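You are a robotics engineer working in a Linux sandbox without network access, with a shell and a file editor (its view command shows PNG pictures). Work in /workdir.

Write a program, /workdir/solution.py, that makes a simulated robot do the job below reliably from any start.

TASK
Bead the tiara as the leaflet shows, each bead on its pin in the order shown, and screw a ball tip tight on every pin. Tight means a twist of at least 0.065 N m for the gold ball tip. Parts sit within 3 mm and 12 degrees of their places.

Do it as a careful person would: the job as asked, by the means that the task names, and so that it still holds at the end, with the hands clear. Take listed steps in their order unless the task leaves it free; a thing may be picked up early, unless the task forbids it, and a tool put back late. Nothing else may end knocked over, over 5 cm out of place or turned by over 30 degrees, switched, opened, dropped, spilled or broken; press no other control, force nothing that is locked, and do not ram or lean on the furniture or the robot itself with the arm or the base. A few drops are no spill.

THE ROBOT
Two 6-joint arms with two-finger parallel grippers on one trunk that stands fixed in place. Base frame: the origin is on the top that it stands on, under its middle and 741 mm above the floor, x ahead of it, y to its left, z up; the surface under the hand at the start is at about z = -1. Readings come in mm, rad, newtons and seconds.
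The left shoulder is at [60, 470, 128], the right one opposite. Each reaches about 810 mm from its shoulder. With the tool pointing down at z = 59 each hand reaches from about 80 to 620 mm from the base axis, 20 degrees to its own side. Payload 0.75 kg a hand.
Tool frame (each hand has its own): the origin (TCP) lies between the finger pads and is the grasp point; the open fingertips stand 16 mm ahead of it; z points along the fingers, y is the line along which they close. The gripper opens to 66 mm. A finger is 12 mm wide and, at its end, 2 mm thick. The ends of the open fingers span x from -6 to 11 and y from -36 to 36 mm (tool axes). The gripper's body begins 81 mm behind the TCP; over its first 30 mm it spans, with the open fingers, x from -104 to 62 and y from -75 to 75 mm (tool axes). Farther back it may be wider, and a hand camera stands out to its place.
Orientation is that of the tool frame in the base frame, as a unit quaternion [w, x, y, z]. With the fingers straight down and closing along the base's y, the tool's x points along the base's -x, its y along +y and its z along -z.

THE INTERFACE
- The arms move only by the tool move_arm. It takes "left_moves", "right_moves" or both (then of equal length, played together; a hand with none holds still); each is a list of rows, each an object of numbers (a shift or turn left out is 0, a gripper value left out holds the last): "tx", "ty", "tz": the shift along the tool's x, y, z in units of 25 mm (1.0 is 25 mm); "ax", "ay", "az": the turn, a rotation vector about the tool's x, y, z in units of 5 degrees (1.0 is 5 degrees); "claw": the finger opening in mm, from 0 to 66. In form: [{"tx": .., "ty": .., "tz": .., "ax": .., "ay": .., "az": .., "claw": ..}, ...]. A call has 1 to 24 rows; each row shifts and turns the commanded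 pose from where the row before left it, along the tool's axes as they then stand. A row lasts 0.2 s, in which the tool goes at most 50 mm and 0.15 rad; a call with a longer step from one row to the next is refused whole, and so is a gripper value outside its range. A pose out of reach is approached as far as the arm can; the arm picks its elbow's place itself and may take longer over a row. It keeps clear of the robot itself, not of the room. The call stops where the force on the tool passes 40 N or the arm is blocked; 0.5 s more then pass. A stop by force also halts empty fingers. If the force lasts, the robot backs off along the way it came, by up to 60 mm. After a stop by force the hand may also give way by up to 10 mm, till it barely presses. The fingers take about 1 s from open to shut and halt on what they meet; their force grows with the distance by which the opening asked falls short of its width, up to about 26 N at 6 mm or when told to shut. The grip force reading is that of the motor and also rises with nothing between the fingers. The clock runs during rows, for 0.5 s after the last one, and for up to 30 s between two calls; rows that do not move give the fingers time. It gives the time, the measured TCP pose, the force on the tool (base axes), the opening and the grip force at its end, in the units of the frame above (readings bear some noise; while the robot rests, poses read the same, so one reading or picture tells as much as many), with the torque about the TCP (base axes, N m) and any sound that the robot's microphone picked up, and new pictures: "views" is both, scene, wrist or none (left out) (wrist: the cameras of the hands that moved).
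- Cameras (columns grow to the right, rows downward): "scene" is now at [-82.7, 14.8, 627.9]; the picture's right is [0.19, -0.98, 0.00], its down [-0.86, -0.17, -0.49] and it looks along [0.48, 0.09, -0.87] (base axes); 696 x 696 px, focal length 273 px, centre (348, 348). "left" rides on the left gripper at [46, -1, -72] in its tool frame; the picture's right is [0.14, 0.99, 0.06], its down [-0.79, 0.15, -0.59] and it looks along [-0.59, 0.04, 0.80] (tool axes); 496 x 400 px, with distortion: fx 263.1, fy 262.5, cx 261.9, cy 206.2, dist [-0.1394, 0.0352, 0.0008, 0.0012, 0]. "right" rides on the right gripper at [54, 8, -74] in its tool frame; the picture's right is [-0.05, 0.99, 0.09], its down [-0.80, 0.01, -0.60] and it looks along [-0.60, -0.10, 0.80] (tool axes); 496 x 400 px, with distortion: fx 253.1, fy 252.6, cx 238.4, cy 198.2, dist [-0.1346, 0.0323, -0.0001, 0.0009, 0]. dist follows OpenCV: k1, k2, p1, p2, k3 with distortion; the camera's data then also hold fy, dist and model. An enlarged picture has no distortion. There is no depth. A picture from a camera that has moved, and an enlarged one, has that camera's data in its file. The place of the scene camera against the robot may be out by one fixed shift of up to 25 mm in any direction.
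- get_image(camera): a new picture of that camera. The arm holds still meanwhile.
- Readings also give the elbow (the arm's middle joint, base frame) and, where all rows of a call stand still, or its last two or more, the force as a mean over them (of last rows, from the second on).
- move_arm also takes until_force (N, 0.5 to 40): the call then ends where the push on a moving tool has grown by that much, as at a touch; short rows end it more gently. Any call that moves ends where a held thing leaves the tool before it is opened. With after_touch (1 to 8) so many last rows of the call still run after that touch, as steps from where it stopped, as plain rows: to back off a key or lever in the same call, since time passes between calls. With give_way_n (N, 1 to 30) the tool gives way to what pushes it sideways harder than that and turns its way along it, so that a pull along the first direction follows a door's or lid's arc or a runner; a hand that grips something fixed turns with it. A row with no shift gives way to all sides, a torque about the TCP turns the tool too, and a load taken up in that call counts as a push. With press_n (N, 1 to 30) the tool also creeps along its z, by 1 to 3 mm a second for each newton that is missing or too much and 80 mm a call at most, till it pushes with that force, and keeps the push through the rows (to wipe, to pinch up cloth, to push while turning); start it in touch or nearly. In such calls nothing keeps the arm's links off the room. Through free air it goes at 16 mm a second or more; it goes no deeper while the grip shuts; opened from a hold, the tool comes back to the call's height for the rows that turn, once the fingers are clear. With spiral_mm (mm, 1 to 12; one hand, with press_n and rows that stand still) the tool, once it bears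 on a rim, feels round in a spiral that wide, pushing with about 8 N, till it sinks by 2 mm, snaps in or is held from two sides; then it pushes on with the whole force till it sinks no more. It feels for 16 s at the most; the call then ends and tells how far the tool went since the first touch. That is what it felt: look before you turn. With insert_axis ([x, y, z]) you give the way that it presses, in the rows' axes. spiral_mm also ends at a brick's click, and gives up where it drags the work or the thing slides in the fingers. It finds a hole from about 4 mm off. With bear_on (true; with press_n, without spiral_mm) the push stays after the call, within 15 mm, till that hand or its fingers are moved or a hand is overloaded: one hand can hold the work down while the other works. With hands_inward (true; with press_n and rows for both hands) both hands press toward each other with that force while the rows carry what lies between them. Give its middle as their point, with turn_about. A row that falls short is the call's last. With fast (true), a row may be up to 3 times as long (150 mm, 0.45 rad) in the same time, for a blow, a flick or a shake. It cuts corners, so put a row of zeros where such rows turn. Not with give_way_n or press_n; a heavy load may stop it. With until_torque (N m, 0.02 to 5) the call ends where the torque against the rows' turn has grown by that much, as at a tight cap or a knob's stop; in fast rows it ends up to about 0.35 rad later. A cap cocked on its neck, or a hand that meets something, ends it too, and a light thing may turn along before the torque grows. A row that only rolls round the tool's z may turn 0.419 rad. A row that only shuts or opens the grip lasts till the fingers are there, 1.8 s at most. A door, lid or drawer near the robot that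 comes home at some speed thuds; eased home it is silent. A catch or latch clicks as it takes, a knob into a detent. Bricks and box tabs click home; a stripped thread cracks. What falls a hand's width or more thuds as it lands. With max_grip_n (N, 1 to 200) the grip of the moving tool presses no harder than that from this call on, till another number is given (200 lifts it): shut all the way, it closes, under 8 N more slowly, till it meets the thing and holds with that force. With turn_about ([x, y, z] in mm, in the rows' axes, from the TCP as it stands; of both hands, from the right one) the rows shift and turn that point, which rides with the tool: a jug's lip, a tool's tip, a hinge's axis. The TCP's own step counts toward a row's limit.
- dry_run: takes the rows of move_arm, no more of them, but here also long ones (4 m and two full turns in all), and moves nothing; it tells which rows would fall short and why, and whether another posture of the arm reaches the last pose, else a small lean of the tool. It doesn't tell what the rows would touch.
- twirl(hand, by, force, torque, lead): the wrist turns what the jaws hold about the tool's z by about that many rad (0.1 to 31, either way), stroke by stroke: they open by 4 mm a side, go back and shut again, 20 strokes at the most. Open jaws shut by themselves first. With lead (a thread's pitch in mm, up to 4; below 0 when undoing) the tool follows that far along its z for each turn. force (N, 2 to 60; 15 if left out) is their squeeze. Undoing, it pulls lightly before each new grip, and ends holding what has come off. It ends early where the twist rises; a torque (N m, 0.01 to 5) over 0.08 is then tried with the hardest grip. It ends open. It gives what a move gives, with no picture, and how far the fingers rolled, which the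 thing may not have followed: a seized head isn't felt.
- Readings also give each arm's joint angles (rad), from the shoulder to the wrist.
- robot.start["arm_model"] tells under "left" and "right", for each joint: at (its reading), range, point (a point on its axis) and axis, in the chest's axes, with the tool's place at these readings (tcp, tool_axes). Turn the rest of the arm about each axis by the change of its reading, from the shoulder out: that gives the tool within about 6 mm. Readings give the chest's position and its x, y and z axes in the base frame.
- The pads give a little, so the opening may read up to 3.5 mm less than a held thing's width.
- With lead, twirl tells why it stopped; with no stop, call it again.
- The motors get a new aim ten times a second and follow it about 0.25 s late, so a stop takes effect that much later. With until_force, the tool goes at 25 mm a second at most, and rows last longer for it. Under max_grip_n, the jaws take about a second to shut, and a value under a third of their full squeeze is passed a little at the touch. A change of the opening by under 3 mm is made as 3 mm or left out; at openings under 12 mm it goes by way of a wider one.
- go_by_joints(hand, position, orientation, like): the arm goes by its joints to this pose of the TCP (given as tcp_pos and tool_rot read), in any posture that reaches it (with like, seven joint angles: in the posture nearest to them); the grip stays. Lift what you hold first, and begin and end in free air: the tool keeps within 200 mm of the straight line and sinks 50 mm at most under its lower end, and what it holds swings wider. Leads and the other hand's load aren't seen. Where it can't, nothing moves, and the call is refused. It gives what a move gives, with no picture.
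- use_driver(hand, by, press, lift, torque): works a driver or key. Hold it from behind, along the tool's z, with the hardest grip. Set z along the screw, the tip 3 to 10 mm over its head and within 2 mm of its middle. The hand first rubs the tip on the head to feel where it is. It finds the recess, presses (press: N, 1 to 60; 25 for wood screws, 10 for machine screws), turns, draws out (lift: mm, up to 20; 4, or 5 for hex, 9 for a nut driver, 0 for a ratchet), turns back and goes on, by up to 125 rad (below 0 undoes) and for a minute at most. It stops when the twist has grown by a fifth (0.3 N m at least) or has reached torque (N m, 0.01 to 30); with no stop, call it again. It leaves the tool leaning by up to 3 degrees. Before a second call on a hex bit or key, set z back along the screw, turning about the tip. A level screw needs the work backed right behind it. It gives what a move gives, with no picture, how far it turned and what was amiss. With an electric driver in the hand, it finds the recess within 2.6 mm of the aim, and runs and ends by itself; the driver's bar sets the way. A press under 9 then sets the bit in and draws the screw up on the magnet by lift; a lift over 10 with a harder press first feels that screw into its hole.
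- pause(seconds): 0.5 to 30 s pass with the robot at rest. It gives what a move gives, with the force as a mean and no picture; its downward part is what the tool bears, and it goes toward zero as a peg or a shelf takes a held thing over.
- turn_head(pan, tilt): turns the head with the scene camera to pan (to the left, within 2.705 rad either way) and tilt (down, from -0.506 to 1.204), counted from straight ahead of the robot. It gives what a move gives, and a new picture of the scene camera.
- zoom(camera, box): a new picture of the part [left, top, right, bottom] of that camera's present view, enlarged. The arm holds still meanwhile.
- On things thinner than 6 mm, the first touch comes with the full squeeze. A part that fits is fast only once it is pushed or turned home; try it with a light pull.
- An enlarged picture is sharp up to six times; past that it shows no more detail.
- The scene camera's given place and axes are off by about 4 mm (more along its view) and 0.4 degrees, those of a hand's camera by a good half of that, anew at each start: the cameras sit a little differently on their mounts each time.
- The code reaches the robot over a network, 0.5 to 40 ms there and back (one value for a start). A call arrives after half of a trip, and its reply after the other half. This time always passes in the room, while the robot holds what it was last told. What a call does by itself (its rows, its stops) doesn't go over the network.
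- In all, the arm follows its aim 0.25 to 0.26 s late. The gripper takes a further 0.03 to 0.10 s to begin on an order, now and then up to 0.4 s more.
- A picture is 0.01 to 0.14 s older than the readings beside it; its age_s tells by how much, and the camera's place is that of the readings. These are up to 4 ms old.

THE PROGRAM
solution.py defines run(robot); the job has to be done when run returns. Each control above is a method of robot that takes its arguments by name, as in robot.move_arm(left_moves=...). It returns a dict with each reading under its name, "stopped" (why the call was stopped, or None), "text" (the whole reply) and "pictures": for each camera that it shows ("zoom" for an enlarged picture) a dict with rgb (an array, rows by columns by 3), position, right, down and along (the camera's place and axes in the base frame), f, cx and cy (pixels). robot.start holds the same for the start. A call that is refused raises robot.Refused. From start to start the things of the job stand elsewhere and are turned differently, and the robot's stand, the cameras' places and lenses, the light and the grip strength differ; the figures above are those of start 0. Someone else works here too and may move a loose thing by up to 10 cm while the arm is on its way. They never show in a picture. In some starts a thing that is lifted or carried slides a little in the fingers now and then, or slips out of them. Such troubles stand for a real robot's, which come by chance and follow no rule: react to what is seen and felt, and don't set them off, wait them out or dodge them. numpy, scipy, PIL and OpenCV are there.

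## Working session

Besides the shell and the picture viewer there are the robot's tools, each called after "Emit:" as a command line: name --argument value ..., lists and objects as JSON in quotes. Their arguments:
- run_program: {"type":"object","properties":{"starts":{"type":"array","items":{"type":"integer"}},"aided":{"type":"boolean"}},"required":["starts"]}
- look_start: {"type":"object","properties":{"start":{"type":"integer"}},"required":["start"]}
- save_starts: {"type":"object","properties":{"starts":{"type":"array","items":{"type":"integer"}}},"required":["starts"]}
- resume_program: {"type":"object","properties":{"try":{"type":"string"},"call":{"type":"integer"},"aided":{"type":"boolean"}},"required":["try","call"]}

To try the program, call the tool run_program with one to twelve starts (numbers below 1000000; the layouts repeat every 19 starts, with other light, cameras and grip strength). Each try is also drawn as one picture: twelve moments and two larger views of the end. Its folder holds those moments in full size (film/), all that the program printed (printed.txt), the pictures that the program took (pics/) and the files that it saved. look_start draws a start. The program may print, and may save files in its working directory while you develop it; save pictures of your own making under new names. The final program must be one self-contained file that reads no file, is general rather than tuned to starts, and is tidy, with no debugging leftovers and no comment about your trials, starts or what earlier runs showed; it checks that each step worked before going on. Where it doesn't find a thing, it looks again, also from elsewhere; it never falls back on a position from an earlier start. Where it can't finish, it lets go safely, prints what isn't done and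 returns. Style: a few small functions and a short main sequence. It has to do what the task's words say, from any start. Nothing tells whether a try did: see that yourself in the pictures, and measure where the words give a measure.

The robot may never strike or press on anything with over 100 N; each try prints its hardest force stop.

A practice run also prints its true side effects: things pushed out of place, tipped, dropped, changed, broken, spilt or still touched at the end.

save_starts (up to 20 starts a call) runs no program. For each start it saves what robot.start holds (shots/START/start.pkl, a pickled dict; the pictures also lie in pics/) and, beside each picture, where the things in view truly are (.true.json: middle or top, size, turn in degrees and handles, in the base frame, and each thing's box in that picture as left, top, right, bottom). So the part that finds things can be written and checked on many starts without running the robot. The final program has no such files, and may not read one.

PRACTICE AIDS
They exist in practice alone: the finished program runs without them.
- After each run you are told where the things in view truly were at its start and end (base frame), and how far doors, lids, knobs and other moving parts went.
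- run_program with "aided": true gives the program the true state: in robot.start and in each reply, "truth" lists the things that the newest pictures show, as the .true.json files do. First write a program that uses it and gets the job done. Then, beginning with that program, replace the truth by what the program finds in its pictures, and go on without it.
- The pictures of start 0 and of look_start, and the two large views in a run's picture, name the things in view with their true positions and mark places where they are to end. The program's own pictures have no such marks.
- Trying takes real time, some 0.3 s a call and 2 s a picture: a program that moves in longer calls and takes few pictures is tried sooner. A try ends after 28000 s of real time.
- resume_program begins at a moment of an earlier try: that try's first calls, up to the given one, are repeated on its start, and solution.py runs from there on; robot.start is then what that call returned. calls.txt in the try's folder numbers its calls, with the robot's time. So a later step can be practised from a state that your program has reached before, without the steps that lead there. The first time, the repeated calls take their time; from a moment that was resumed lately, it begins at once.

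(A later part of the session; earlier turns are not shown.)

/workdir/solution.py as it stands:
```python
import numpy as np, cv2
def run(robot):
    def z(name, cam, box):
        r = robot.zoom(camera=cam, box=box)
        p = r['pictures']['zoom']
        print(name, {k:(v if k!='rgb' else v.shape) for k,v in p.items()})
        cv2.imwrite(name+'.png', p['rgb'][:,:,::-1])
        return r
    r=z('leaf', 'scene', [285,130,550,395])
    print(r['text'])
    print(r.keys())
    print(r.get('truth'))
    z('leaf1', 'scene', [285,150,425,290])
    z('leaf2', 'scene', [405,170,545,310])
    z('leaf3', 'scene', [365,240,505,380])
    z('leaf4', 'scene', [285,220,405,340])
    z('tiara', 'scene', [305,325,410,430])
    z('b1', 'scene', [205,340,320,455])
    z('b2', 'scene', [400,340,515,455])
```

Emit:
run_program --starts '[13]' --aided true

```text
start 13: the program ran to its end; ended at 0 s after 8 calls; force stops 0; side effects: none; picture: runs/002_start13/film.png
truly, at the start (base frame, mm): large purple bead middle [159.0, 233.0, 12.0], turned 23.0 degrees; white bead middle [67.0, 196.0, 9.0], turned 158.0 degrees; red bead middle [124.0, 181.0, 11.0], turned -102.0 degrees; long blue bead middle [129.0, 29.0, 10.0], turned 52.0 degrees; red bead middle [96.0, 61.0, 11.0], turned -36.0 degrees; white bead middle [269.0, -179.0, 9.0], turned -100.0 degrees; red bead middle [239.0, -123.0, 11.0], turned 21.0 degrees; white bead middle [247.0, 204.0, 9.0], turned 177.0 degrees; long blue bead middle [47.0, 240.0, -1.0], turned -134.0 degrees; long blue bead middle [219.0, 403.0, -2.0], turned 46.0 degrees; gold ball tip middle [336.0, 366.0, -1.0], turned -90.0 degrees; gold ball tip middle [307.0, -67.0, 10.0], turned 147.0 degrees; gold ball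 tip middle [45.0, 289.0, -1.0], turned -103.0 degrees; gold ball tip middle [116.0, -167.0, 10.0], turned 138.0 degrees; gold ball tip middle [153.0, 381.0, -1.0], turned -31.0 degrees; green bead middle [103.0, 321.0, 11.0], turned -87.0 degrees
truly, at the end (base frame, mm): large purple bead middle [159.0, 233.0, 12.0], turned 23.0 degrees; white bead middle [67.0, 196.0, 9.0], turned 158.0 degrees; red bead middle [124.0, 181.0, 11.0], turned -102.0 degrees; long blue bead middle [129.0, 29.0, 10.0], turned 52.0 degrees; red bead middle [96.0, 61.0, 11.0], turned -36.0 degrees; white bead middle [269.0, -179.0, 9.0], turned -100.0 degrees; red bead middle [239.0, -123.0, 11.0], turned 21.0 degrees; white bead middle [247.0, 204.0, 9.0], turned 177.0 degrees; long blue bead middle [47.0, 240.0, -1.0], turned -134.0 degrees; long blue bead middle [219.0, 403.0, -2.0], turned 46.0 degrees; gold ball tip middle [336.0, 366.0, -1.0], turned -90.0 degrees; gold ball tip middle [307.0, -67.0, 10.0], turned 147.0 degrees; gold ball tip middle [45.0, 289.0, -1.0], turned -103.0 degrees; gold ball tip middle [116.0, -167.0, 10.0], turned 138.0 degrees; gold ball tip middle [153.0, 381.0, -1.0], turned -31.0 degrees; green bead middle [103.0, 321.0, 11.0], turned -87.0 degrees
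'gold ball tip', 'centre': [307.0, -67.0, 10.0], 'size': [14.0, 14.0, 15.0], 'yaw': 147.0, 'tilt': 0, 'foot_top_z': [3.0, 18.0]}, {'name': 'gold ball tip', 'centre': [45.0, 289.0, -1.0], 'size': [14.0, 14.0, 15.0], 'yaw': -103.0, 'tilt': 84, 'foot_top_z': [-11.0, 8.0]}, {'name': 'gold ball tip', 'centre': [116.0, -167.0, 10.0], 'size': [14.0, 14.0, 15.0], 'yaw': 138.0, 'tilt': 0, 'foot_top_z': [3.0, 18.0]}, {'name': 'gold ball tip', 'centre': [153.0, 381.0, -1.0], 'size': [14.0, 14.0, 15.0], 'yaw': -31.0, 'tilt': 0, 'foot_top_z': [-8.0, 7.0]}, {'name': 'green bead', 'centre': [103.0, 321.0, 11.0], 'size': [18.0, 18.0, 16.0], 'yaw': -87.0, 'tilt': 0, 'foot_top_z': [3.0, 19.0]}]
leaf1 {'position': array([-83.6,  25.7, 629.6]), 'right': array([ 0.3184, -0.9479,  0.    ]), 'down': array([-0.8163, -0.2742, -0.5083]), 'along': array([ 0.4818,  0.1619, -0.8612]), 'f': 1709.9, 'cx': 313.2, 'cy': 984.3, 'age_s': 0.035, 'rgb': (696, 696, 3)}
leaf2 {'position': array([-83.6,  25.7, 629.6]), 'right': array([ 0.3184, -0.9479,  0.    ]), 'down': array([-0.8163, -0.2742, -0.5083]), 'along': array([ 0.4818,  0.1619, -0.8612]), 'f': 1709.9, 'cx': -283.4, 'cy': 884.9, 'age_s': 0.042, 'rgb': (696, 696, 3)}
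leaf3 {'position': array([-83.6,  25.7, 629.6]), 'right': array([ 0.3185, -0.9479,  0.    ]), 'down': array([-0.8163, -0.2742, -0.5083]), 'along': array([ 0.4818,  0.1619, -0.8612]), 'f': 1709.9, 'cx': -84.5, 'cy': 536.9, 'age_s': 0.039, 'rgb': (696, 696, 3)}
leaf4 {'position': array([-83.6,  25.7, 629.6]), 'right': array([ 0.3185, -0.9479,  0.    ]), 'down': array([-0.8163, -0.2742, -0.5083]), 'along': array([ 0.4818,  0.1619, -0.8612]), 'f': 1994.9, 'cx': 365.4, 'cy': 742.4, 'age_s': 0.036, 'rgb': (696, 696, 3)}
tiara {'position': array([-83.6,  25.7, 629.6]), 'right': array([ 0.3185, -0.9479,  0.    ]), 'down': array([-0.8163, -0.2742, -0.5083]), 'along': array([ 0.4818,  0.1619, -0.8612]), 'f': 2279.8, 'cx': 285.0, 'cy': 152.5, 'age_s': 0.052, 'rgb': (696, 696, 3)}
b1 {'position': array([-83.6,  25.7, 629.6]), 'right': array([ 0.3184, -0.9479,  0.    ]), 'down': array([-0.8163, -0.2742, -0.5083]), 'along': array([ 0.4818,  0.1619, -0.8612]), 'f': 2081.6, 'cx': 865.5, 'cy': 48.4, 'age_s': 0.049, 'rgb': (696, 696, 3)}
b2 {'position': array([-83.6,  25.7, 629.6]), 'right': array([ 0.3184, -0.9479,  0.    ]), 'down': array([-0.8163, -0.2742, -0.5083]), 'along': array([ 0.4818,  0.1619, -0.8612]), 'f': 2081.6, 'cx': -314.7, 'cy': 48.4, 'age_s': 0.046, 'rgb': (696, 696, 3)}
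```

```bash
cd /workdir; ls -R runs | head -60; head -c 2500 runs/002_start13/printed.txt; cat runs/002_start13/calls.txt
```

```text
runs:
002_start13

runs/002_start13:
b1.png
b2.png
calls.txt
film
film.png
leaf.png
leaf1.png
leaf2.png
leaf3.png
leaf4.png
pics
printed.txt
solution.py
tiara.png

runs/002_start13/film:
00_0s.png
01_0s.png
02_0s.png
03_0s.png
04_0s.png
05_0s.png
06_0s.png
07_0s.png
08_0s.png
09_0s.png
10_0s.png
11_0s.png

runs/002_start13/pics:
000_left.json
000_left.png
000_right.json
000_right.png
000_scene.json
000_scene.png
001_zoom.json
001_zoom.png
002_zoom.json
002_zoom.png
003_zoom.json
003_zoom.png
004_zoom.json
004_zoom.png
005_zoom.json
005_zoom.png
006_zoom.json
006_zoom.png
007_zoom.json
007_zoom.png
008_zoom.json
008_zoom.png
leaf {'position': array([-83.6,  25.7, 629.6]), 'right': array([ 0.3184, -0.9479,  0.    ]), 'down': array([-0.8163, -0.2742, -0.5083]), 'along': array([ 0.4818,  0.1619, -0.8612]), 'f': 903.3, 'cx': 165.5, 'cy': 572.6, 'age_s': 0.039, 'rgb': (696, 696, 3)}
2.63 times; it has an f, cx and cy of its own
dict_keys(['stopped', 'text', '2.63 times; it has an f, cx and cy of its own', 'truth', 'pictures'])
[{'name': 'large purple bead', 'centre': [159.0, 233.0, 12.0], 'size': [21.0, 21.0, 19.0], 'yaw': 23.0, 'tilt': 0, 'foot_top_z': [3.0, 22.0]}, {'name': 'white bead', 'centre': [67.0, 196.0, 9.0], 'size': [15.0, 15.0, 13.0], 'yaw': 158.0, 'tilt': 0, 'foot_top_z': [3.0, 16.0]}, {'name': 'red bead', 'centre': [124.0, 181.0, 11.0], 'size': [18.0, 18.0, 16.0], 'yaw': -102.0, 'tilt': 0, 'foot_top_z': [3.0, 19.0]}, {'name': 'long blue bead', 'centre': [129.0, 29.0, 10.0], 'size': [14.0, 14.0, 19.0], 'yaw': 52.0, 'tilt': 90, 'foot_top_z': [3.0, 17.0]}, {'name': 'red bead', 'centre': [96.0, 61.0, 11.0], 'size': [18.0, 18.0, 16.0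], 'yaw': -36.0, 'tilt': 0, 'foot_top_z': [3.0, 19.0]}, {'name': 'white bead', 'centre': [269.0, -179.0, 9.0], 'size': [15.0, 15.0, 13.0], 'yaw': -100.0, 'tilt': 0, 'foot_top_z': [3.0, 16.0]}, {'name': 'red bead', 'centre': [239.0, -123.0, 11.0], 'size': [18.0, 18.0, 16.0], 'yaw': 21.0, 'tilt': 0, 'foot_top_z': [3.0, 19.0]}, {'name': 'white bead', 'centre': [247.0, 204.0, 9.0], 'size': [15.0, 15.0, 13.0], 'yaw': 177.0, 'tilt': 0, 'foot_top_z': [3.0, 16.0]}, {'name': 'long blue bead', 'centre': [47.0, 240.0, -1.0], 'size': [14.0, 14.0, 19.0], 'yaw': -134.0, 'tilt': 90, 'foot_top_z': [-8.0, 6.0]}, {'name': 'long blue bead', 'centre': [219.0, 403.0, -2.0], 'size': [14.0, 14.0, 19.0], 'yaw': 46.0, 'tilt': 90, 'foot_top_z': [-11.0, 7.0]}, {'name': 'gold ball tip', 'centre': [336.0, 366.0, -1.0], 'size': [14.0, 14.0, 15.0], 'yaw': -90.0, 'tilt': 84, 'foot_top_z': [-11.0, 8.0]}, {'name': 'gold ball tip', 'centre': [307.0, -67.0, 10.0], 'size': [14.0, 14.0, 15.0], 'yaw': 147.0, 'tilt': 0, 'foot_top_z': [3.0, 18.0]}, {'name': 'gold ball tip', 'centre': [45.0, 289.0, -1.0], 'size': [14.0, 14.0, 15.0], 'yaw': -103.0, 'tilt': 84, 'foot_top_z': [-11.0, 8.0]}, {'name': 'gold ball tip', 'centre': [116.0, -167.0, 10.0], 'size': [14.0, 14.0, 15.0], 'yaw': 138.0, 'tilt': 0, 'foot_top_z': [3.0, 18.0]}, {'name': 'gold ball tip', 'centre': [153.0, 381.0, -1.0], 'size': [14.0, 14.0, 15.0], 'yaw': -31.0, 'tilt': 0, 'foot_top_z': [-8.0, 7.0]}, {'name': 'green bead', '1 0.0 s zoom
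2 0.1 s zoom
3 0.1 s zoom
4 0.1 s zoom
5 0.2 s zoom
6 0.2 s zoom
7 0.2 s zoom
8 0.3 s zoom
```

View /workdir/runs/002_start13/leaf.png

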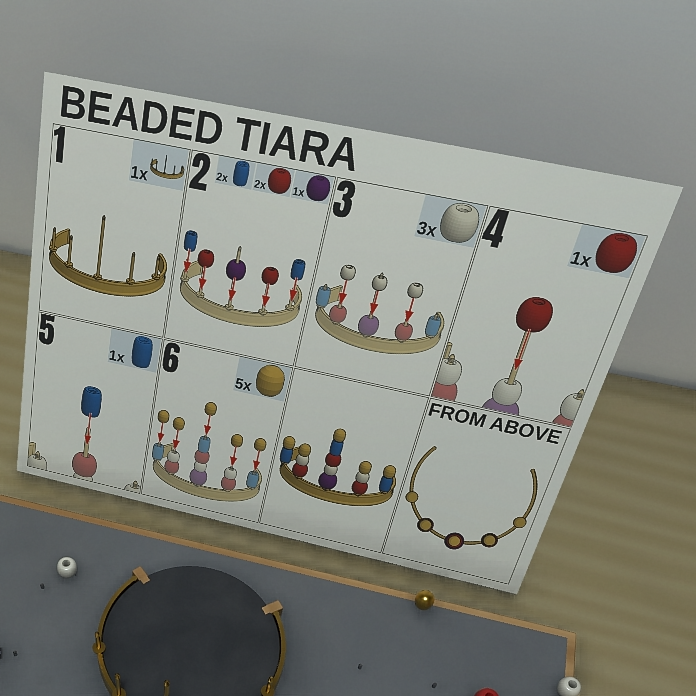

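```bash
cd /workdir/runs/002_start13; python3 -c "
import cv2,numpy as np
r=lambda n:cv2.imread(n+'.png')
cv2.imwrite('../../pics/a.png',np.vstack([np.hstack([r('leaf1'),r('leaf2')]),np.hstack([r('leaf4'),r('leaf3')])]))
cv2.imwrite('../../pics/b.png',np.hstack([r('tiara'),r('b1')]))
"
```

```text
(no output)
```

View /workdir/pics/a.png

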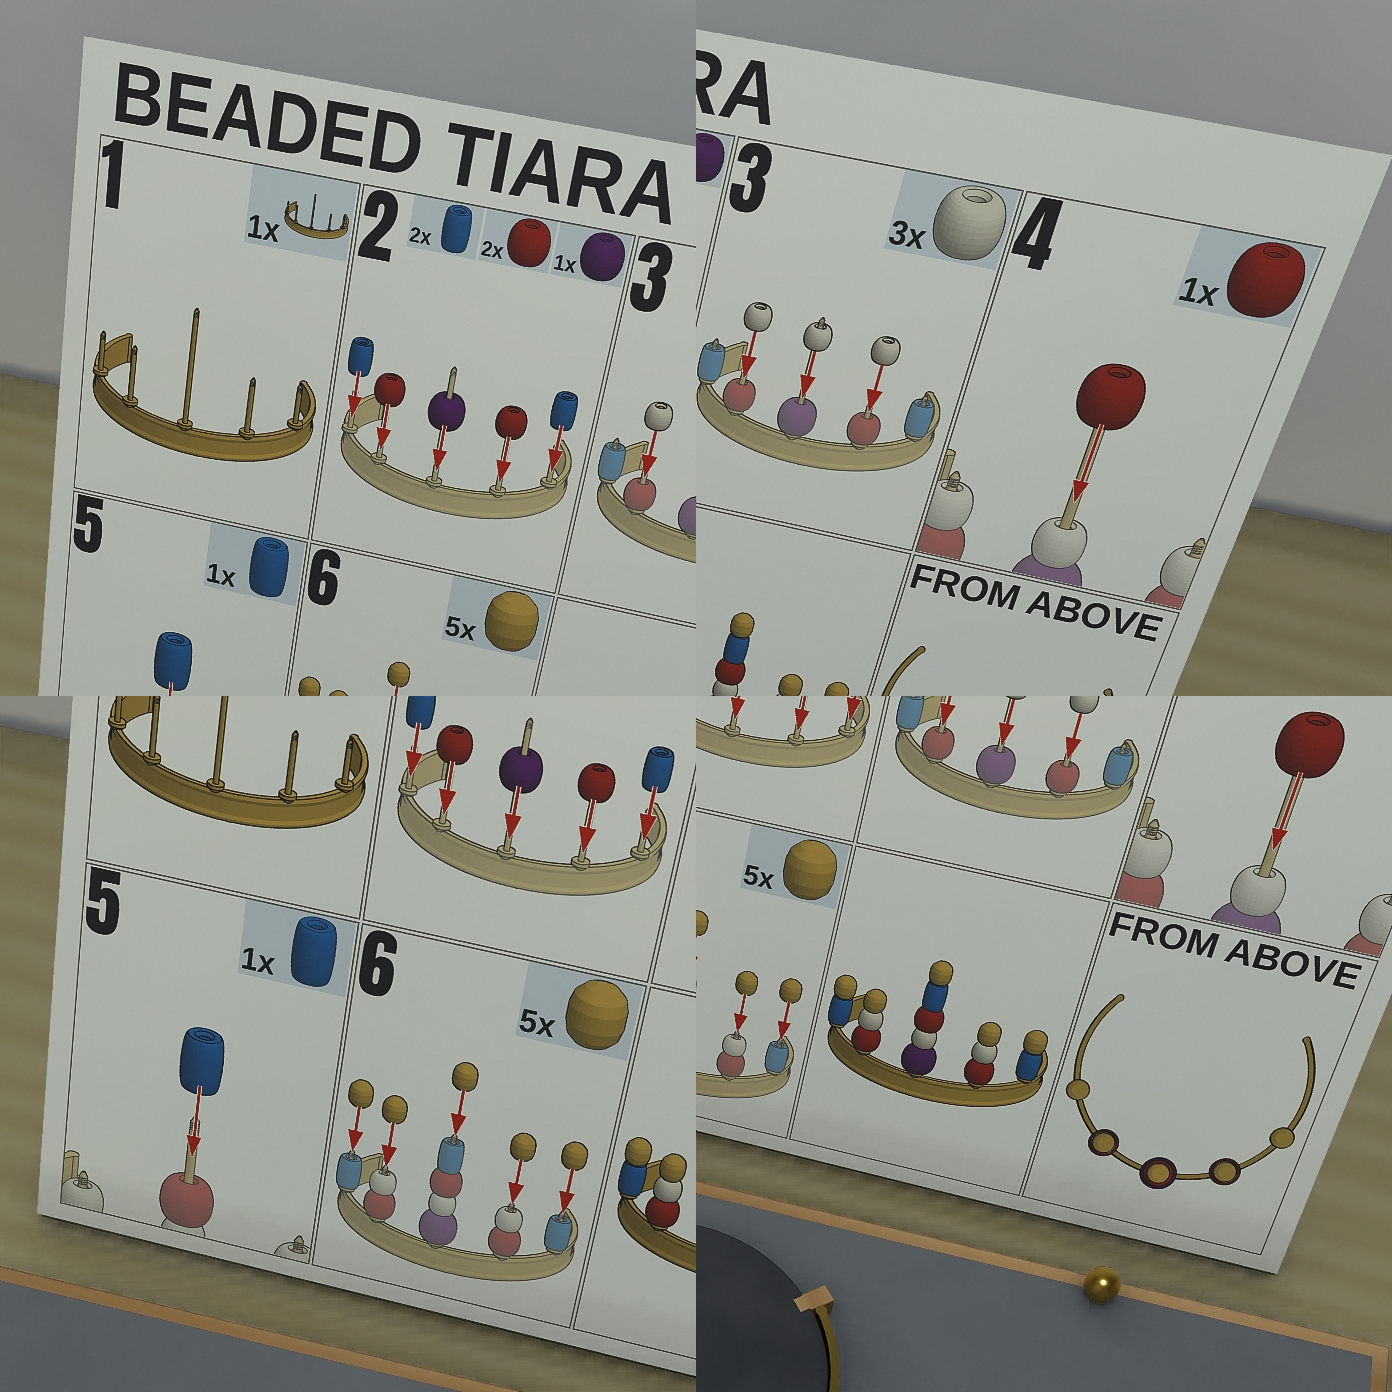

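View /workdir/pics/b.png

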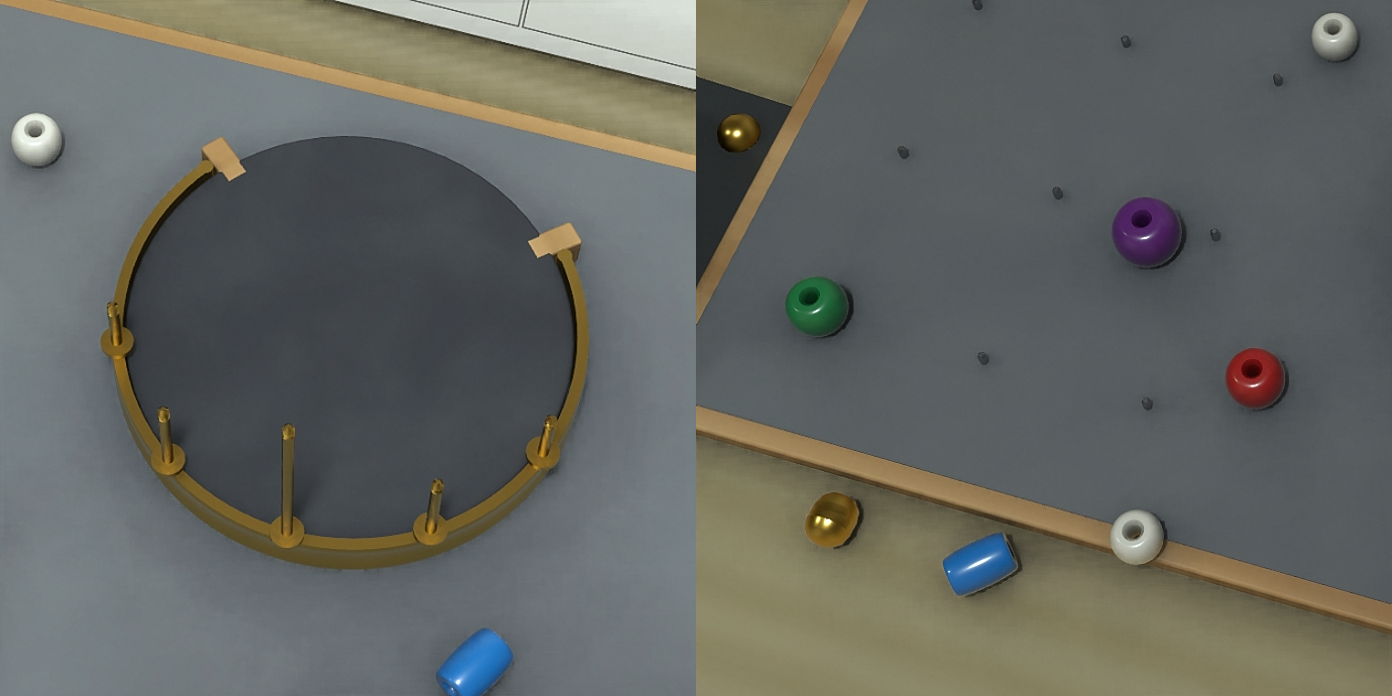

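View /workdir/runs/002_start13/film.png

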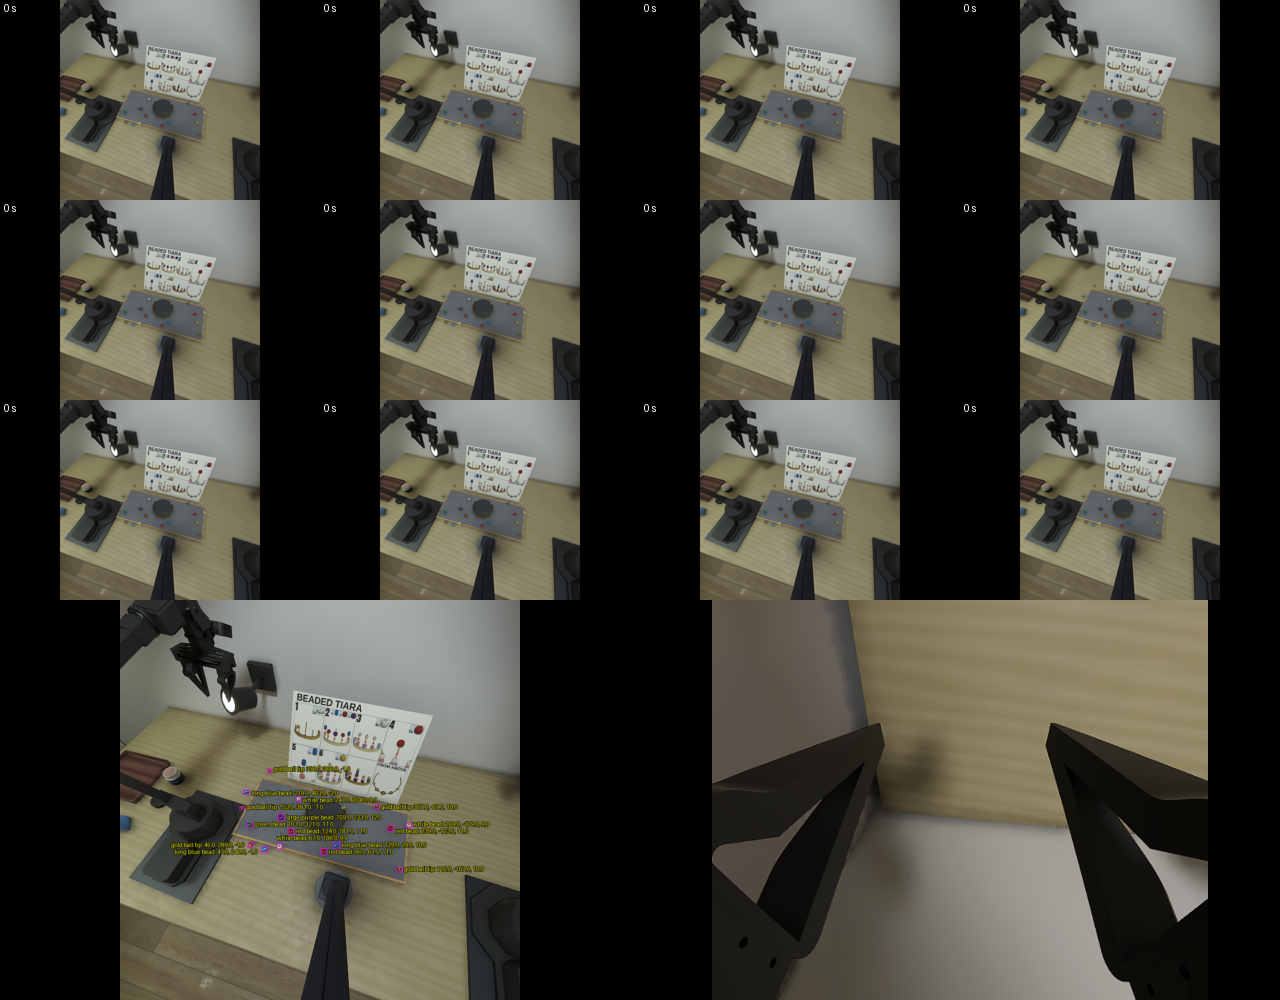

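```bash
cd /workdir; grep -v " 0 \[" truths.txt | grep -v "blue.* 90 \[" | grep -v -- "---" | cut -c1-110; echo; grep blue truths.txt | grep -v " 90 \[" ; python3 -c "
import json,glob,numpy as np,pickle
import matplotlib
" ; python3 -c "
import json,numpy as np,pickle
for s in range(19):
    st=pickle.load(open(f'shots/{s}/start.pkl','rb'))
    T={}
    for c in ['scene','left','right']:
        for t in json.load(open(f'shots/{s}/pics/000_{c}.true.json'))['things']:
            T[(t['name'],tuple(t['centre']))]=t
    P=np.array([t['centre'] for t in T.values() if 'tiara' not in t['name']])
    d=np.linalg.norm(P[:,None,:2]-P[None,:,:2],axis=2)+np.eye(len(P))*1e3
    sc=st['pictures']['scene']
    print(s,P.min(0),P.max(0),'mind',d.min().round(),st['left_tcp_pos'],st['right_tcp_pos'],sc['f'],sc['position'],st['pictures']['left']['f'],st['pictures']['right']['f'], st['chest position'])
"
```

```text
   gold ball tip [190.0, -215.0, -3.0] [13.0, 13.0, 15.0] -40.0 83 [-12.0, 7.0] 
   gold ball tip [426.0, 33.0, -2.0] [13.0, 13.0, 15.0] 114.0 106 [-13.0, 9.0] 
   gold ball tip [341.0, -107.0, 6.0] [14.0, 14.0, 15.0] 97.0 83 [-4.0, 16.0] 
   large purple bead [109.0, -334.0, 10.0] [23.0, 23.0, 20.0] 14.0 111 [-7.0, 28.0] 
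   white bead [170.0, 36.0, 1.0] [16.0, 16.0, 14.0] -155.0 180 [-6.0, 8.0] 
   large purple bead [163.0, 71.0, 4.0] [22.0, 22.0, 20.0] -83.0 111 [-13.0, 21.0] 
   red bead [110.0, 123.0, 5.0] [18.0, 18.0, 16.0] 111.0 110 [-9.0, 18.0] 
   gold ball tip [129.0, -74.0, -1.0] [13.0, 13.0, 14.0] -114.0 84 [-10.0, 8.0] 
   gold ball tip [45.0, 289.0, -1.0] [14.0, 14.0, 15.0] -103.0 84 [-11.0, 8.0] 
   gold ball tip [336.0, 366.0, -1.0] [14.0, 14.0, 15.0] -90.0 84 [-11.0, 8.0] 
   gold ball tip [427.0, 168.0, -3.0] [15.0, 15.0, 16.0] 86.0 84 [-13.0, 8.0] 
   white bead [173.0, -118.0, -2.0] [16.0, 16.0, 13.0] 65.0 90 [-12.0, 9.0] 
   gold ball tip [58.0, 88.0, -1.0] [13.0, 13.0, 15.0] 88.0 83 [-11.0, 8.0] 

0 [  57. -212.    5.] [466. 304.  20.] mind 37.0 [320.6, 147.3, 226.5] [269.8, -102.3, 274.2] 272.6 [-82.7  14.8 627.9] 263.1 253.1 [0.0, -0.2, 128.0]
1 [ 148. -224.   -3.] [426. 381.   9.] mind 44.0 [335.4, 249.9, 279.6] [346.5, -65.7, 215.2] 293.6 [-78.9  19.  632.2] 265.5 246.6 [0.0, 0.1, 128.1]
2 [  27. -296.    6.] [353. 314.  19.] mind 56.0 [287.3, 16.4, 225.3] [312.3, -278.0, 324.5] 286.5 [-87.5   3.5 622.9] 216.1 221.2 [0.0, 0.2, 128.3]
3 [  69. -334.    7.] [345. 257.  20.] mind 32.0 [311.7, 278.6, 261.1] [287.3, -25.8, 226.1] 311.1 [-96.1 -14.  617.8] 219.3 206.1 [0.0, -0.1, 128.1]
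4 [ 183. -246.    0.] [457. 288.  14.] mind 34.0 [301.8, 289.6, 325.7] [348.0, -59.7, 219.2] 263.8 [-79.2   7.9 630.2] 211.1 283.5 [0.0, 0.2, 128.1]
5 [ 142. -242.    1.] [425. 313.  16.] mind 39.0 [315.0, 158.7, 245.9] [334.4, -113.5, 221.6] 289.7 [-95.6  11.6 617.7] 215.0 206.7 [0.0, -0.0, 128.1]
6 [ 163. -301.    2.] [438. 269.  13.] mind 50.0 [274.9, 222.8, 300.7] [287.9, -13.5, 219.3] 289.0 [-79.5   3.5 629.5] 217.5 254.7 [0.1, -0.0, 127.9]
7 [  16. -262.   -3.] [335. 272.  10.] mind 32.0 [317.8, 272.5, 310.8] [349.6, -47.7, 214.3] 311.4 [-82.7  -2.3 626.7] 260.6 213.9 [-0.1, 0.0, 127.9]
8 [ 156. -220.    4.] [410. 286.  18.] mind 37.0 [322.7, 141.5, 224.1] [295.3, -192.8, 260.3] 273.1 [-89.7  11.6 621.8] 229.7 250.7 [-0.0, -0.1, 127.9]
9 [ 136. -321.    2.] [395. 143.  15.] mind 29.0 [287.6, 20.0, 241.9] [415.0, -403.4, 246.3] 306.6 [-87.1 -14.1 624. ] 242.2 229.5 [-0.0, 0.0, 128.2]
10 [  83. -276.   -3.] [418. 305.  10.] mind 35.0 [335.0, 107.2, 215.4] [313.8, -160.4, 216.5] 263.6 [-79.1  -3.6 629.9] 272.7 295.1 [0.2, 0.1, 128.0]
11 [  94. -292.    3.] [340. 207.  17.] mind 20.0 [329.4, 124.4, 222.6] [323.8, -138.2, 222.5] 262.9 [-96.3 -15.1 617.7] 236.6 229.1 [0.0, -0.1, 128.0]
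12 [  34. -141.   -1.] [395. 293.  12.] mind 33.0 [327.8, 258.9, 274.0] [288.5, -9.4, 216.7] 289.8 [-90.5  12.7 621.4] 284.4 216.9 [-0.2, -0.1, 128.0]
13 [  45. -179.   -2.] [336. 403.  12.] mind 46.0 [349.1, 459.1, 290.3] [394.8, -468.8, 202.7] 343.9 [-83.6  25.7 629.6] 253.8 259.8 [0.1, -0.0, 127.9]
14 [ 127. -357.   -3.] [427. 200.  12.] mind 42.0 [343.9, 75.1, 217.5] [318.7, -150.8, 241.4] 311.4 [-84.2 -19.6 627.5] 206.5 250.1 [-0.1, -0.1, 127.9]
15 [ 146. -261.   -2.] [420. 176.  12.] mind 31.0 [304.7, 347.6, 291.0] [288.4, -18.5, 216.9] 277.0 [-87.   -1.7 623.2] 252.3 223.9 [-0.1, -0.0, 127.8]
16 [ 144. -283.    6.] [412. 215.  16.] mind 27.0 [293.0, 196.8, 308.7] [342.3, -83.5, 222.8] 271.4 [-81.1  -4.2 628.3] 236.2 227.7 [0.1, 0.1, 128.0]
17 [ 188. -307.   14.] [451. 267.  18.] mind 38.0 [321.8, 145.3, 274.3] [331.9, -119.7, 223.1] 330.1 [-86.   -6.4 624.3] 214.4 206.8 [0.0, 0.0, 128.1]
18 [  58. -206.   -2.] [319. 376.  12.] mind 33.0 [312.5, 400.7, 265.6] [394.9, -469.2, 202.8] 276.2 [-93.8  20.  620.2] 225.2 256.8 [-0.1, 0.1, 127.8]Traceback (most recent call last):
  File "<string>", line 3, in <module>
    import matplotlib
ModuleNotFoundError: No module named 'matplotlib'
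```

```bash
cd /workdir; cat > xlib.py <<'E'
import numpy as np, cv2, pickle, time
from scipy.spatial.transform import Rotation as Rot
np.set_printoptions(precision=2, suppress=True, linewidth=160)
def q2R(q): return Rot.from_quat([q[1],q[2],q[3],q[0]]).as_matrix()
def rv(R): return Rot.from_matrix(R).as_rotvec()
def Rv(v): return Rot.from_rotvec(v).as_matrix()
DOWN=np.diag([-1.,1,-1])
def down(yaw=0,tilt=0): return Rv([0,0,np.radians(yaw)])@DOWN@Rv([0,np.radians(tilt),0])
class Arm:
    def __init__(s,robot,side):
        s.r=robot; s.side=side; s.upd(robot.start); s.cp=s.p.copy(); s.cR=s.R.copy()
    def upd(s,r):
        s.last=r; s.p=np.array(r[s.side+'_tcp_pos'],float); s.R=q2R(r[s.side+'_tool_rot']); s.q=np.array(r[s.side+'_joint angles'])
        s.F=np.array(r[s.side+'_contact_force']); s.T=np.array(r[s.side+'_torque']); s.w=r[s.side+'_gripper_width']; s.g=r[s.side+'_grip_force']
    def rows(s,p,R,step=40,astep=.13,n=1):
        d=np.array(p)-s.cp; w=rv(s.cR.T@R)
        n=max(n,int(np.ceil(max(np.linalg.norm(d)/step,np.linalg.norm(w)/astep))))
        out=[]
        for i in range(n):
            t=(s.cR@Rv(w*i/n)).T@d/n/25; a=np.degrees(w/n)/5
            out.append(dict(tx=t[0],ty=t[1],tz=t[2],ax=a[0],ay=a[1],az=a[2]))
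        s.cp=np.array(p,float); s.cR=R
        return [{k:float(v) for k,v in o.items()} for o in out]
    def run(s,rows,**k):
        for i in range(0,len(rows),24):
            r=s.r.move_arm(**{s.side+'_moves':rows[i:i+24]},**k); s.upd(r)
        return r
    def go(s,p,R=None,step=40,n=1,hold=0,**k):
        return s.run(s.rows(p,s.cR if R is None else R,step=step,n=n)+[{}]*hold,**k)
    def claw(s,w,**k): return s.run([{'claw':w}],**k)
    def say(s,tag=''):
        print(tag,'t%.1f'%s.last['time'],'p',s.p,'err',s.p-s.cp,'aerr',np.degrees(rv(s.R@s.cR.T)),'F',s.F,'T',s.T,'w',s.w,s.g,s.last['stopped'] or '')
def save(name,pic):
    cv2.imwrite(name+'.png',pic['rgb'][:,:,::-1]); pickle.dump(pic,open(name+'.pkl','wb'))
E
cat > e1.py <<'E'
def run(robot):
    L=Arm(robot,'left'); L.say()
    t0=time.time()
    r=L.go([300,120,260],down(0)); L.say('a'); print(r['text']); print(r.keys())
    L.run([{}]); L.say('still')
    L.run([{}]*5); L.say('still')
    r=L.go([270,60,170],down(0),views='both'); L.say('b')
    save('w',r['pictures']['left']); save('s',r['pictures']['scene'])
    print('wall',time.time()-t0)
    for ax in range(3):
        for sg in [1]*6+[-1]*8:
            d=np.zeros(3); d[ax]=sg*1.0
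            L.go(L.cp+d); L.say('step%d %d'%(ax,sg))
    print('wall',time.time()-t0)
    r=robot.zoom(camera='left',box=[100,0,400,300]); save('z',r['pictures']['zoom'])
    r=robot.zoom(camera='scene',box=[200,150,450,400]); save('zs',r['pictures']['zoom'])
    r=L.claw(0,views='wrist');L.say('shut'); save('w2',r['pictures']['left'])
    print('wall',time.time()-t0)
E
cat xlib.py e1.py > solution.py
```

```text
(no output)
```

Emit:
run_program --starts '[0]'

```text
start 0: the program ran to its end; ended at 36 s after 49 calls; force stops 0; side effects: none; picture: runs/003_start0/film.png
truly, at the start (base frame, mm): large purple bead middle [419.0, -142.0, 20.0], turned -102.0 degrees; white bead middle [57.0, 62.0, 6.0], turned 97.0 degrees; red bead middle [259.0, -202.0, 18.0], turned -107.0 degrees; long blue bead middle [401.0, 284.0, 17.0], turned -77.0 degrees; red bead middle [230.0, 42.0, 18.0], turned -126.0 degrees; white bead middle [327.0, 133.0, 17.0], turned -171.0 degrees; red bead middle [298.0, -212.0, 18.0], turned -147.0 degrees; white bead middle [205.0, 304.0, 17.0], turned -139.0 degrees; long blue bead middle [207.0, -105.0, 5.0], turned -49.0 degrees; long blue bead middle [182.0, 106.0, 6.0], turned -7.0 degrees; gold ball tip middle [304.0, -175.0, 18.0], turned -179.0 degrees; gold ball tip middle [466.0, -72.0, 18.0], turned 76.0 degrees; gold ball tip middle [417.0, -26.0, 18.0], turned -106.0 degrees; gold ball tip middle [463.0, -128.0, 18.0], turned 53.0 degrees; gold ball tip middle [432.0, 249.0, 18.0], turned -116.0 degrees; tiara band middle [342.0, 43.0, 56.0], turned -84.0 degrees
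truly, at the end (base frame, mm): large purple bead middle [419.0, -142.0, 20.0], turned -102.0 degrees; white bead middle [57.0, 62.0, 6.0], turned 97.0 degrees; red bead middle [259.0, -202.0, 18.0], turned -107.0 degrees; long blue bead middle [401.0, 284.0, 17.0], turned -77.0 degrees; red bead middle [230.0, 42.0, 18.0], turned -126.0 degrees; white bead middle [327.0, 133.0, 17.0], turned -171.0 degrees; red bead middle [298.0, -212.0, 18.0], turned -147.0 degrees; white bead middle [205.0, 304.0, 17.0], turned -139.0 degrees; long blue bead middle [207.0, -105.0, 5.0], turned -49.0 degrees; long blue bead middle [182.0, 106.0, 6.0], turned -7.0 degrees; gold ball tip middle [304.0, -175.0, 18.0], turned -179.0 degrees; gold ball tip middle [466.0, -72.0, 18.0], turned 76.0 degrees; gold ball tip middle [417.0, -26.0, 18.0], turned -106.0 degrees; gold ball tip middle [463.0, -128.0, 18.0], turned 53.0 degrees; gold ball tip middle [432.0, 249.0, 18.0], turned -116.0 degrees; tiara band middle [342.0, 43.0, 56.0], turned -84.0 degrees
 62.1 167. ] err [-0.3  1.1 -3. ] aerr [0.46 0.23 0.  ] F [-1.5  2.9 -1.9] T [-0.09 -0.01  0.04] w 66.0 0.1 
step1 -1 t23.2 p [268.1  61.4 168.8] err [ 0.1  1.4 -1.2] aerr [0.23 0.11 0.  ] F [-0.8  3.2 -1.5] T [-0.09 -0.03  0.02] w 66.0 0.0 
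step1 -1 t24.0 p [268.4  60.2 170.9] err [0.4 1.2 0.9] aerr [0.   0.   0.11] F [-1.8  4.1 -1.4] T [-0.12 -0.01  0.02] w 66.0 0.0 
step1 -1 t24.7 p [268.8  59.4 170.9] err [0.8 1.4 0.9] aerr [0.   0.   0.11] F [-1.7  4.3 -1.3] T [-0.1   0.01  0.  ] w 66.0 0.0 
step2 1 t25.4 p [268.9  59.2 171.9] err [0.9 1.2 0.9] aerr [0.   0.   0.11] F [-1.6  4.7 -1.2] T [-0.09  0.    0.01] w 66.0 0.1 
step2 1 t26.1 p [268.8  59.6 171.9] err [ 0.8  1.6 -0.1] aerr [0.11 0.   0.11] F [-1.8  3.1 -1.8] T [-0.07 -0.05  0.01] w 66.0 0.1 
step2 1 t26.9 p [268.6  59.3 173.2] err [0.6 1.3 0.2] aerr [0.   0.   0.11] F [-2.8  4.5 -1.1] T [-0.11 -0.02 -0.01] w 66.0 0.0 
step2 1 t27.6 p [268.9  59.3 174.5] err [0.9 1.3 0.5] aerr [0.   0.   0.11] F [-3.   4.2 -1.2] T [-0.07  0.    0.01] w 66.0 0.1 
step2 1 t28.3 p [268.8  59.  175.1] err [0.8 1.  0.1] aerr [0.   0.   0.11] F [-1.1  2.9 -0.2] T [-0.09 -0.02 -0.02] w 66.0 0.0 
step2 1 t29.0 p [268.5  59.5 175.4] err [ 0.5  1.5 -0.6] aerr [0.11 0.11 0.11] F [-1.4  3.2 -1.5] T [-0.06  0.03  0.01] w 66.0 0.0 
step2 -1 t29.8 p [268.5  59.5 175.4] err [0.5 1.5 0.4] aerr [0.11 0.11 0.11] F [-1.8  4.  -2.3] T [-0.06  0.   -0.04] w 66.0 0.0 
step2 -1 t30.5 p [268.7  59.2 175.4] err [0.7 1.2 1.4] aerr [0.11 0.   0.11] F [-1.6  1.1 -0.4] T [0.07 0.08 0.02] w 66.0 0.0 
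step2 -1 t31.2 p [268.7  59.2 175.4] err [0.7 1.2 2.4] aerr [0.11 0.   0.11] F [-1.6  2.3 -0.2] T [ 0.08  0.11 -0.04] w 66.0 0.1 
step2 -1 t31.9 p [268.9  58.8 175.4] err [0.9 0.8 3.4] aerr [-0.11  0.    0.11] F [-0.5  2.   1. ] T [0.1  0.08 0.01] w 66.0 0.1 
step2 -1 t32.7 p [269.2  58.1 175.9] err [1.2 0.1 4.9] aerr [-0.34 -0.11  0.11] F [ 0.7 -0.7  1.2] T [0.09 0.06 0.01] w 66.0 0.0 
step2 -1 t33.4 p [269.5  58.  175.1] err [1.5 0.  5.1] aerr [-0.34 -0.11  0.11] F [-0.3  0.7  0.4] T [0.08 0.04 0.03] w 66.0 0.0 
step2 -1 t34.1 p [269.5  57.5 173.5] err [ 1.5 -0.5  4.5] aerr [-0.34 -0.23  0.11] F [ 0.4 -0.1  1. ] T [0.05 0.05 0.  ] w 66.0 0.1 
step2 -1 t34.8 p [269.2  57.3 173.2] err [ 1.2 -0.7  5.2] aerr [-0.34 -0.23  0.11] F [ 1.2 -1.4  2.6] T [0.08 0.05 0.03] w 66.0 0.1 
wall 22.442057371139526
shut t36.4 p [269.1  57.  173.1] err [ 1.1 -1.   5.1] aerr [-0.34 -0.34  0.23] F [0.  0.5 0.1] T [-0.01 -0.05 -0.02] w 0.0 18.0 
wall 24.8688645362854
```

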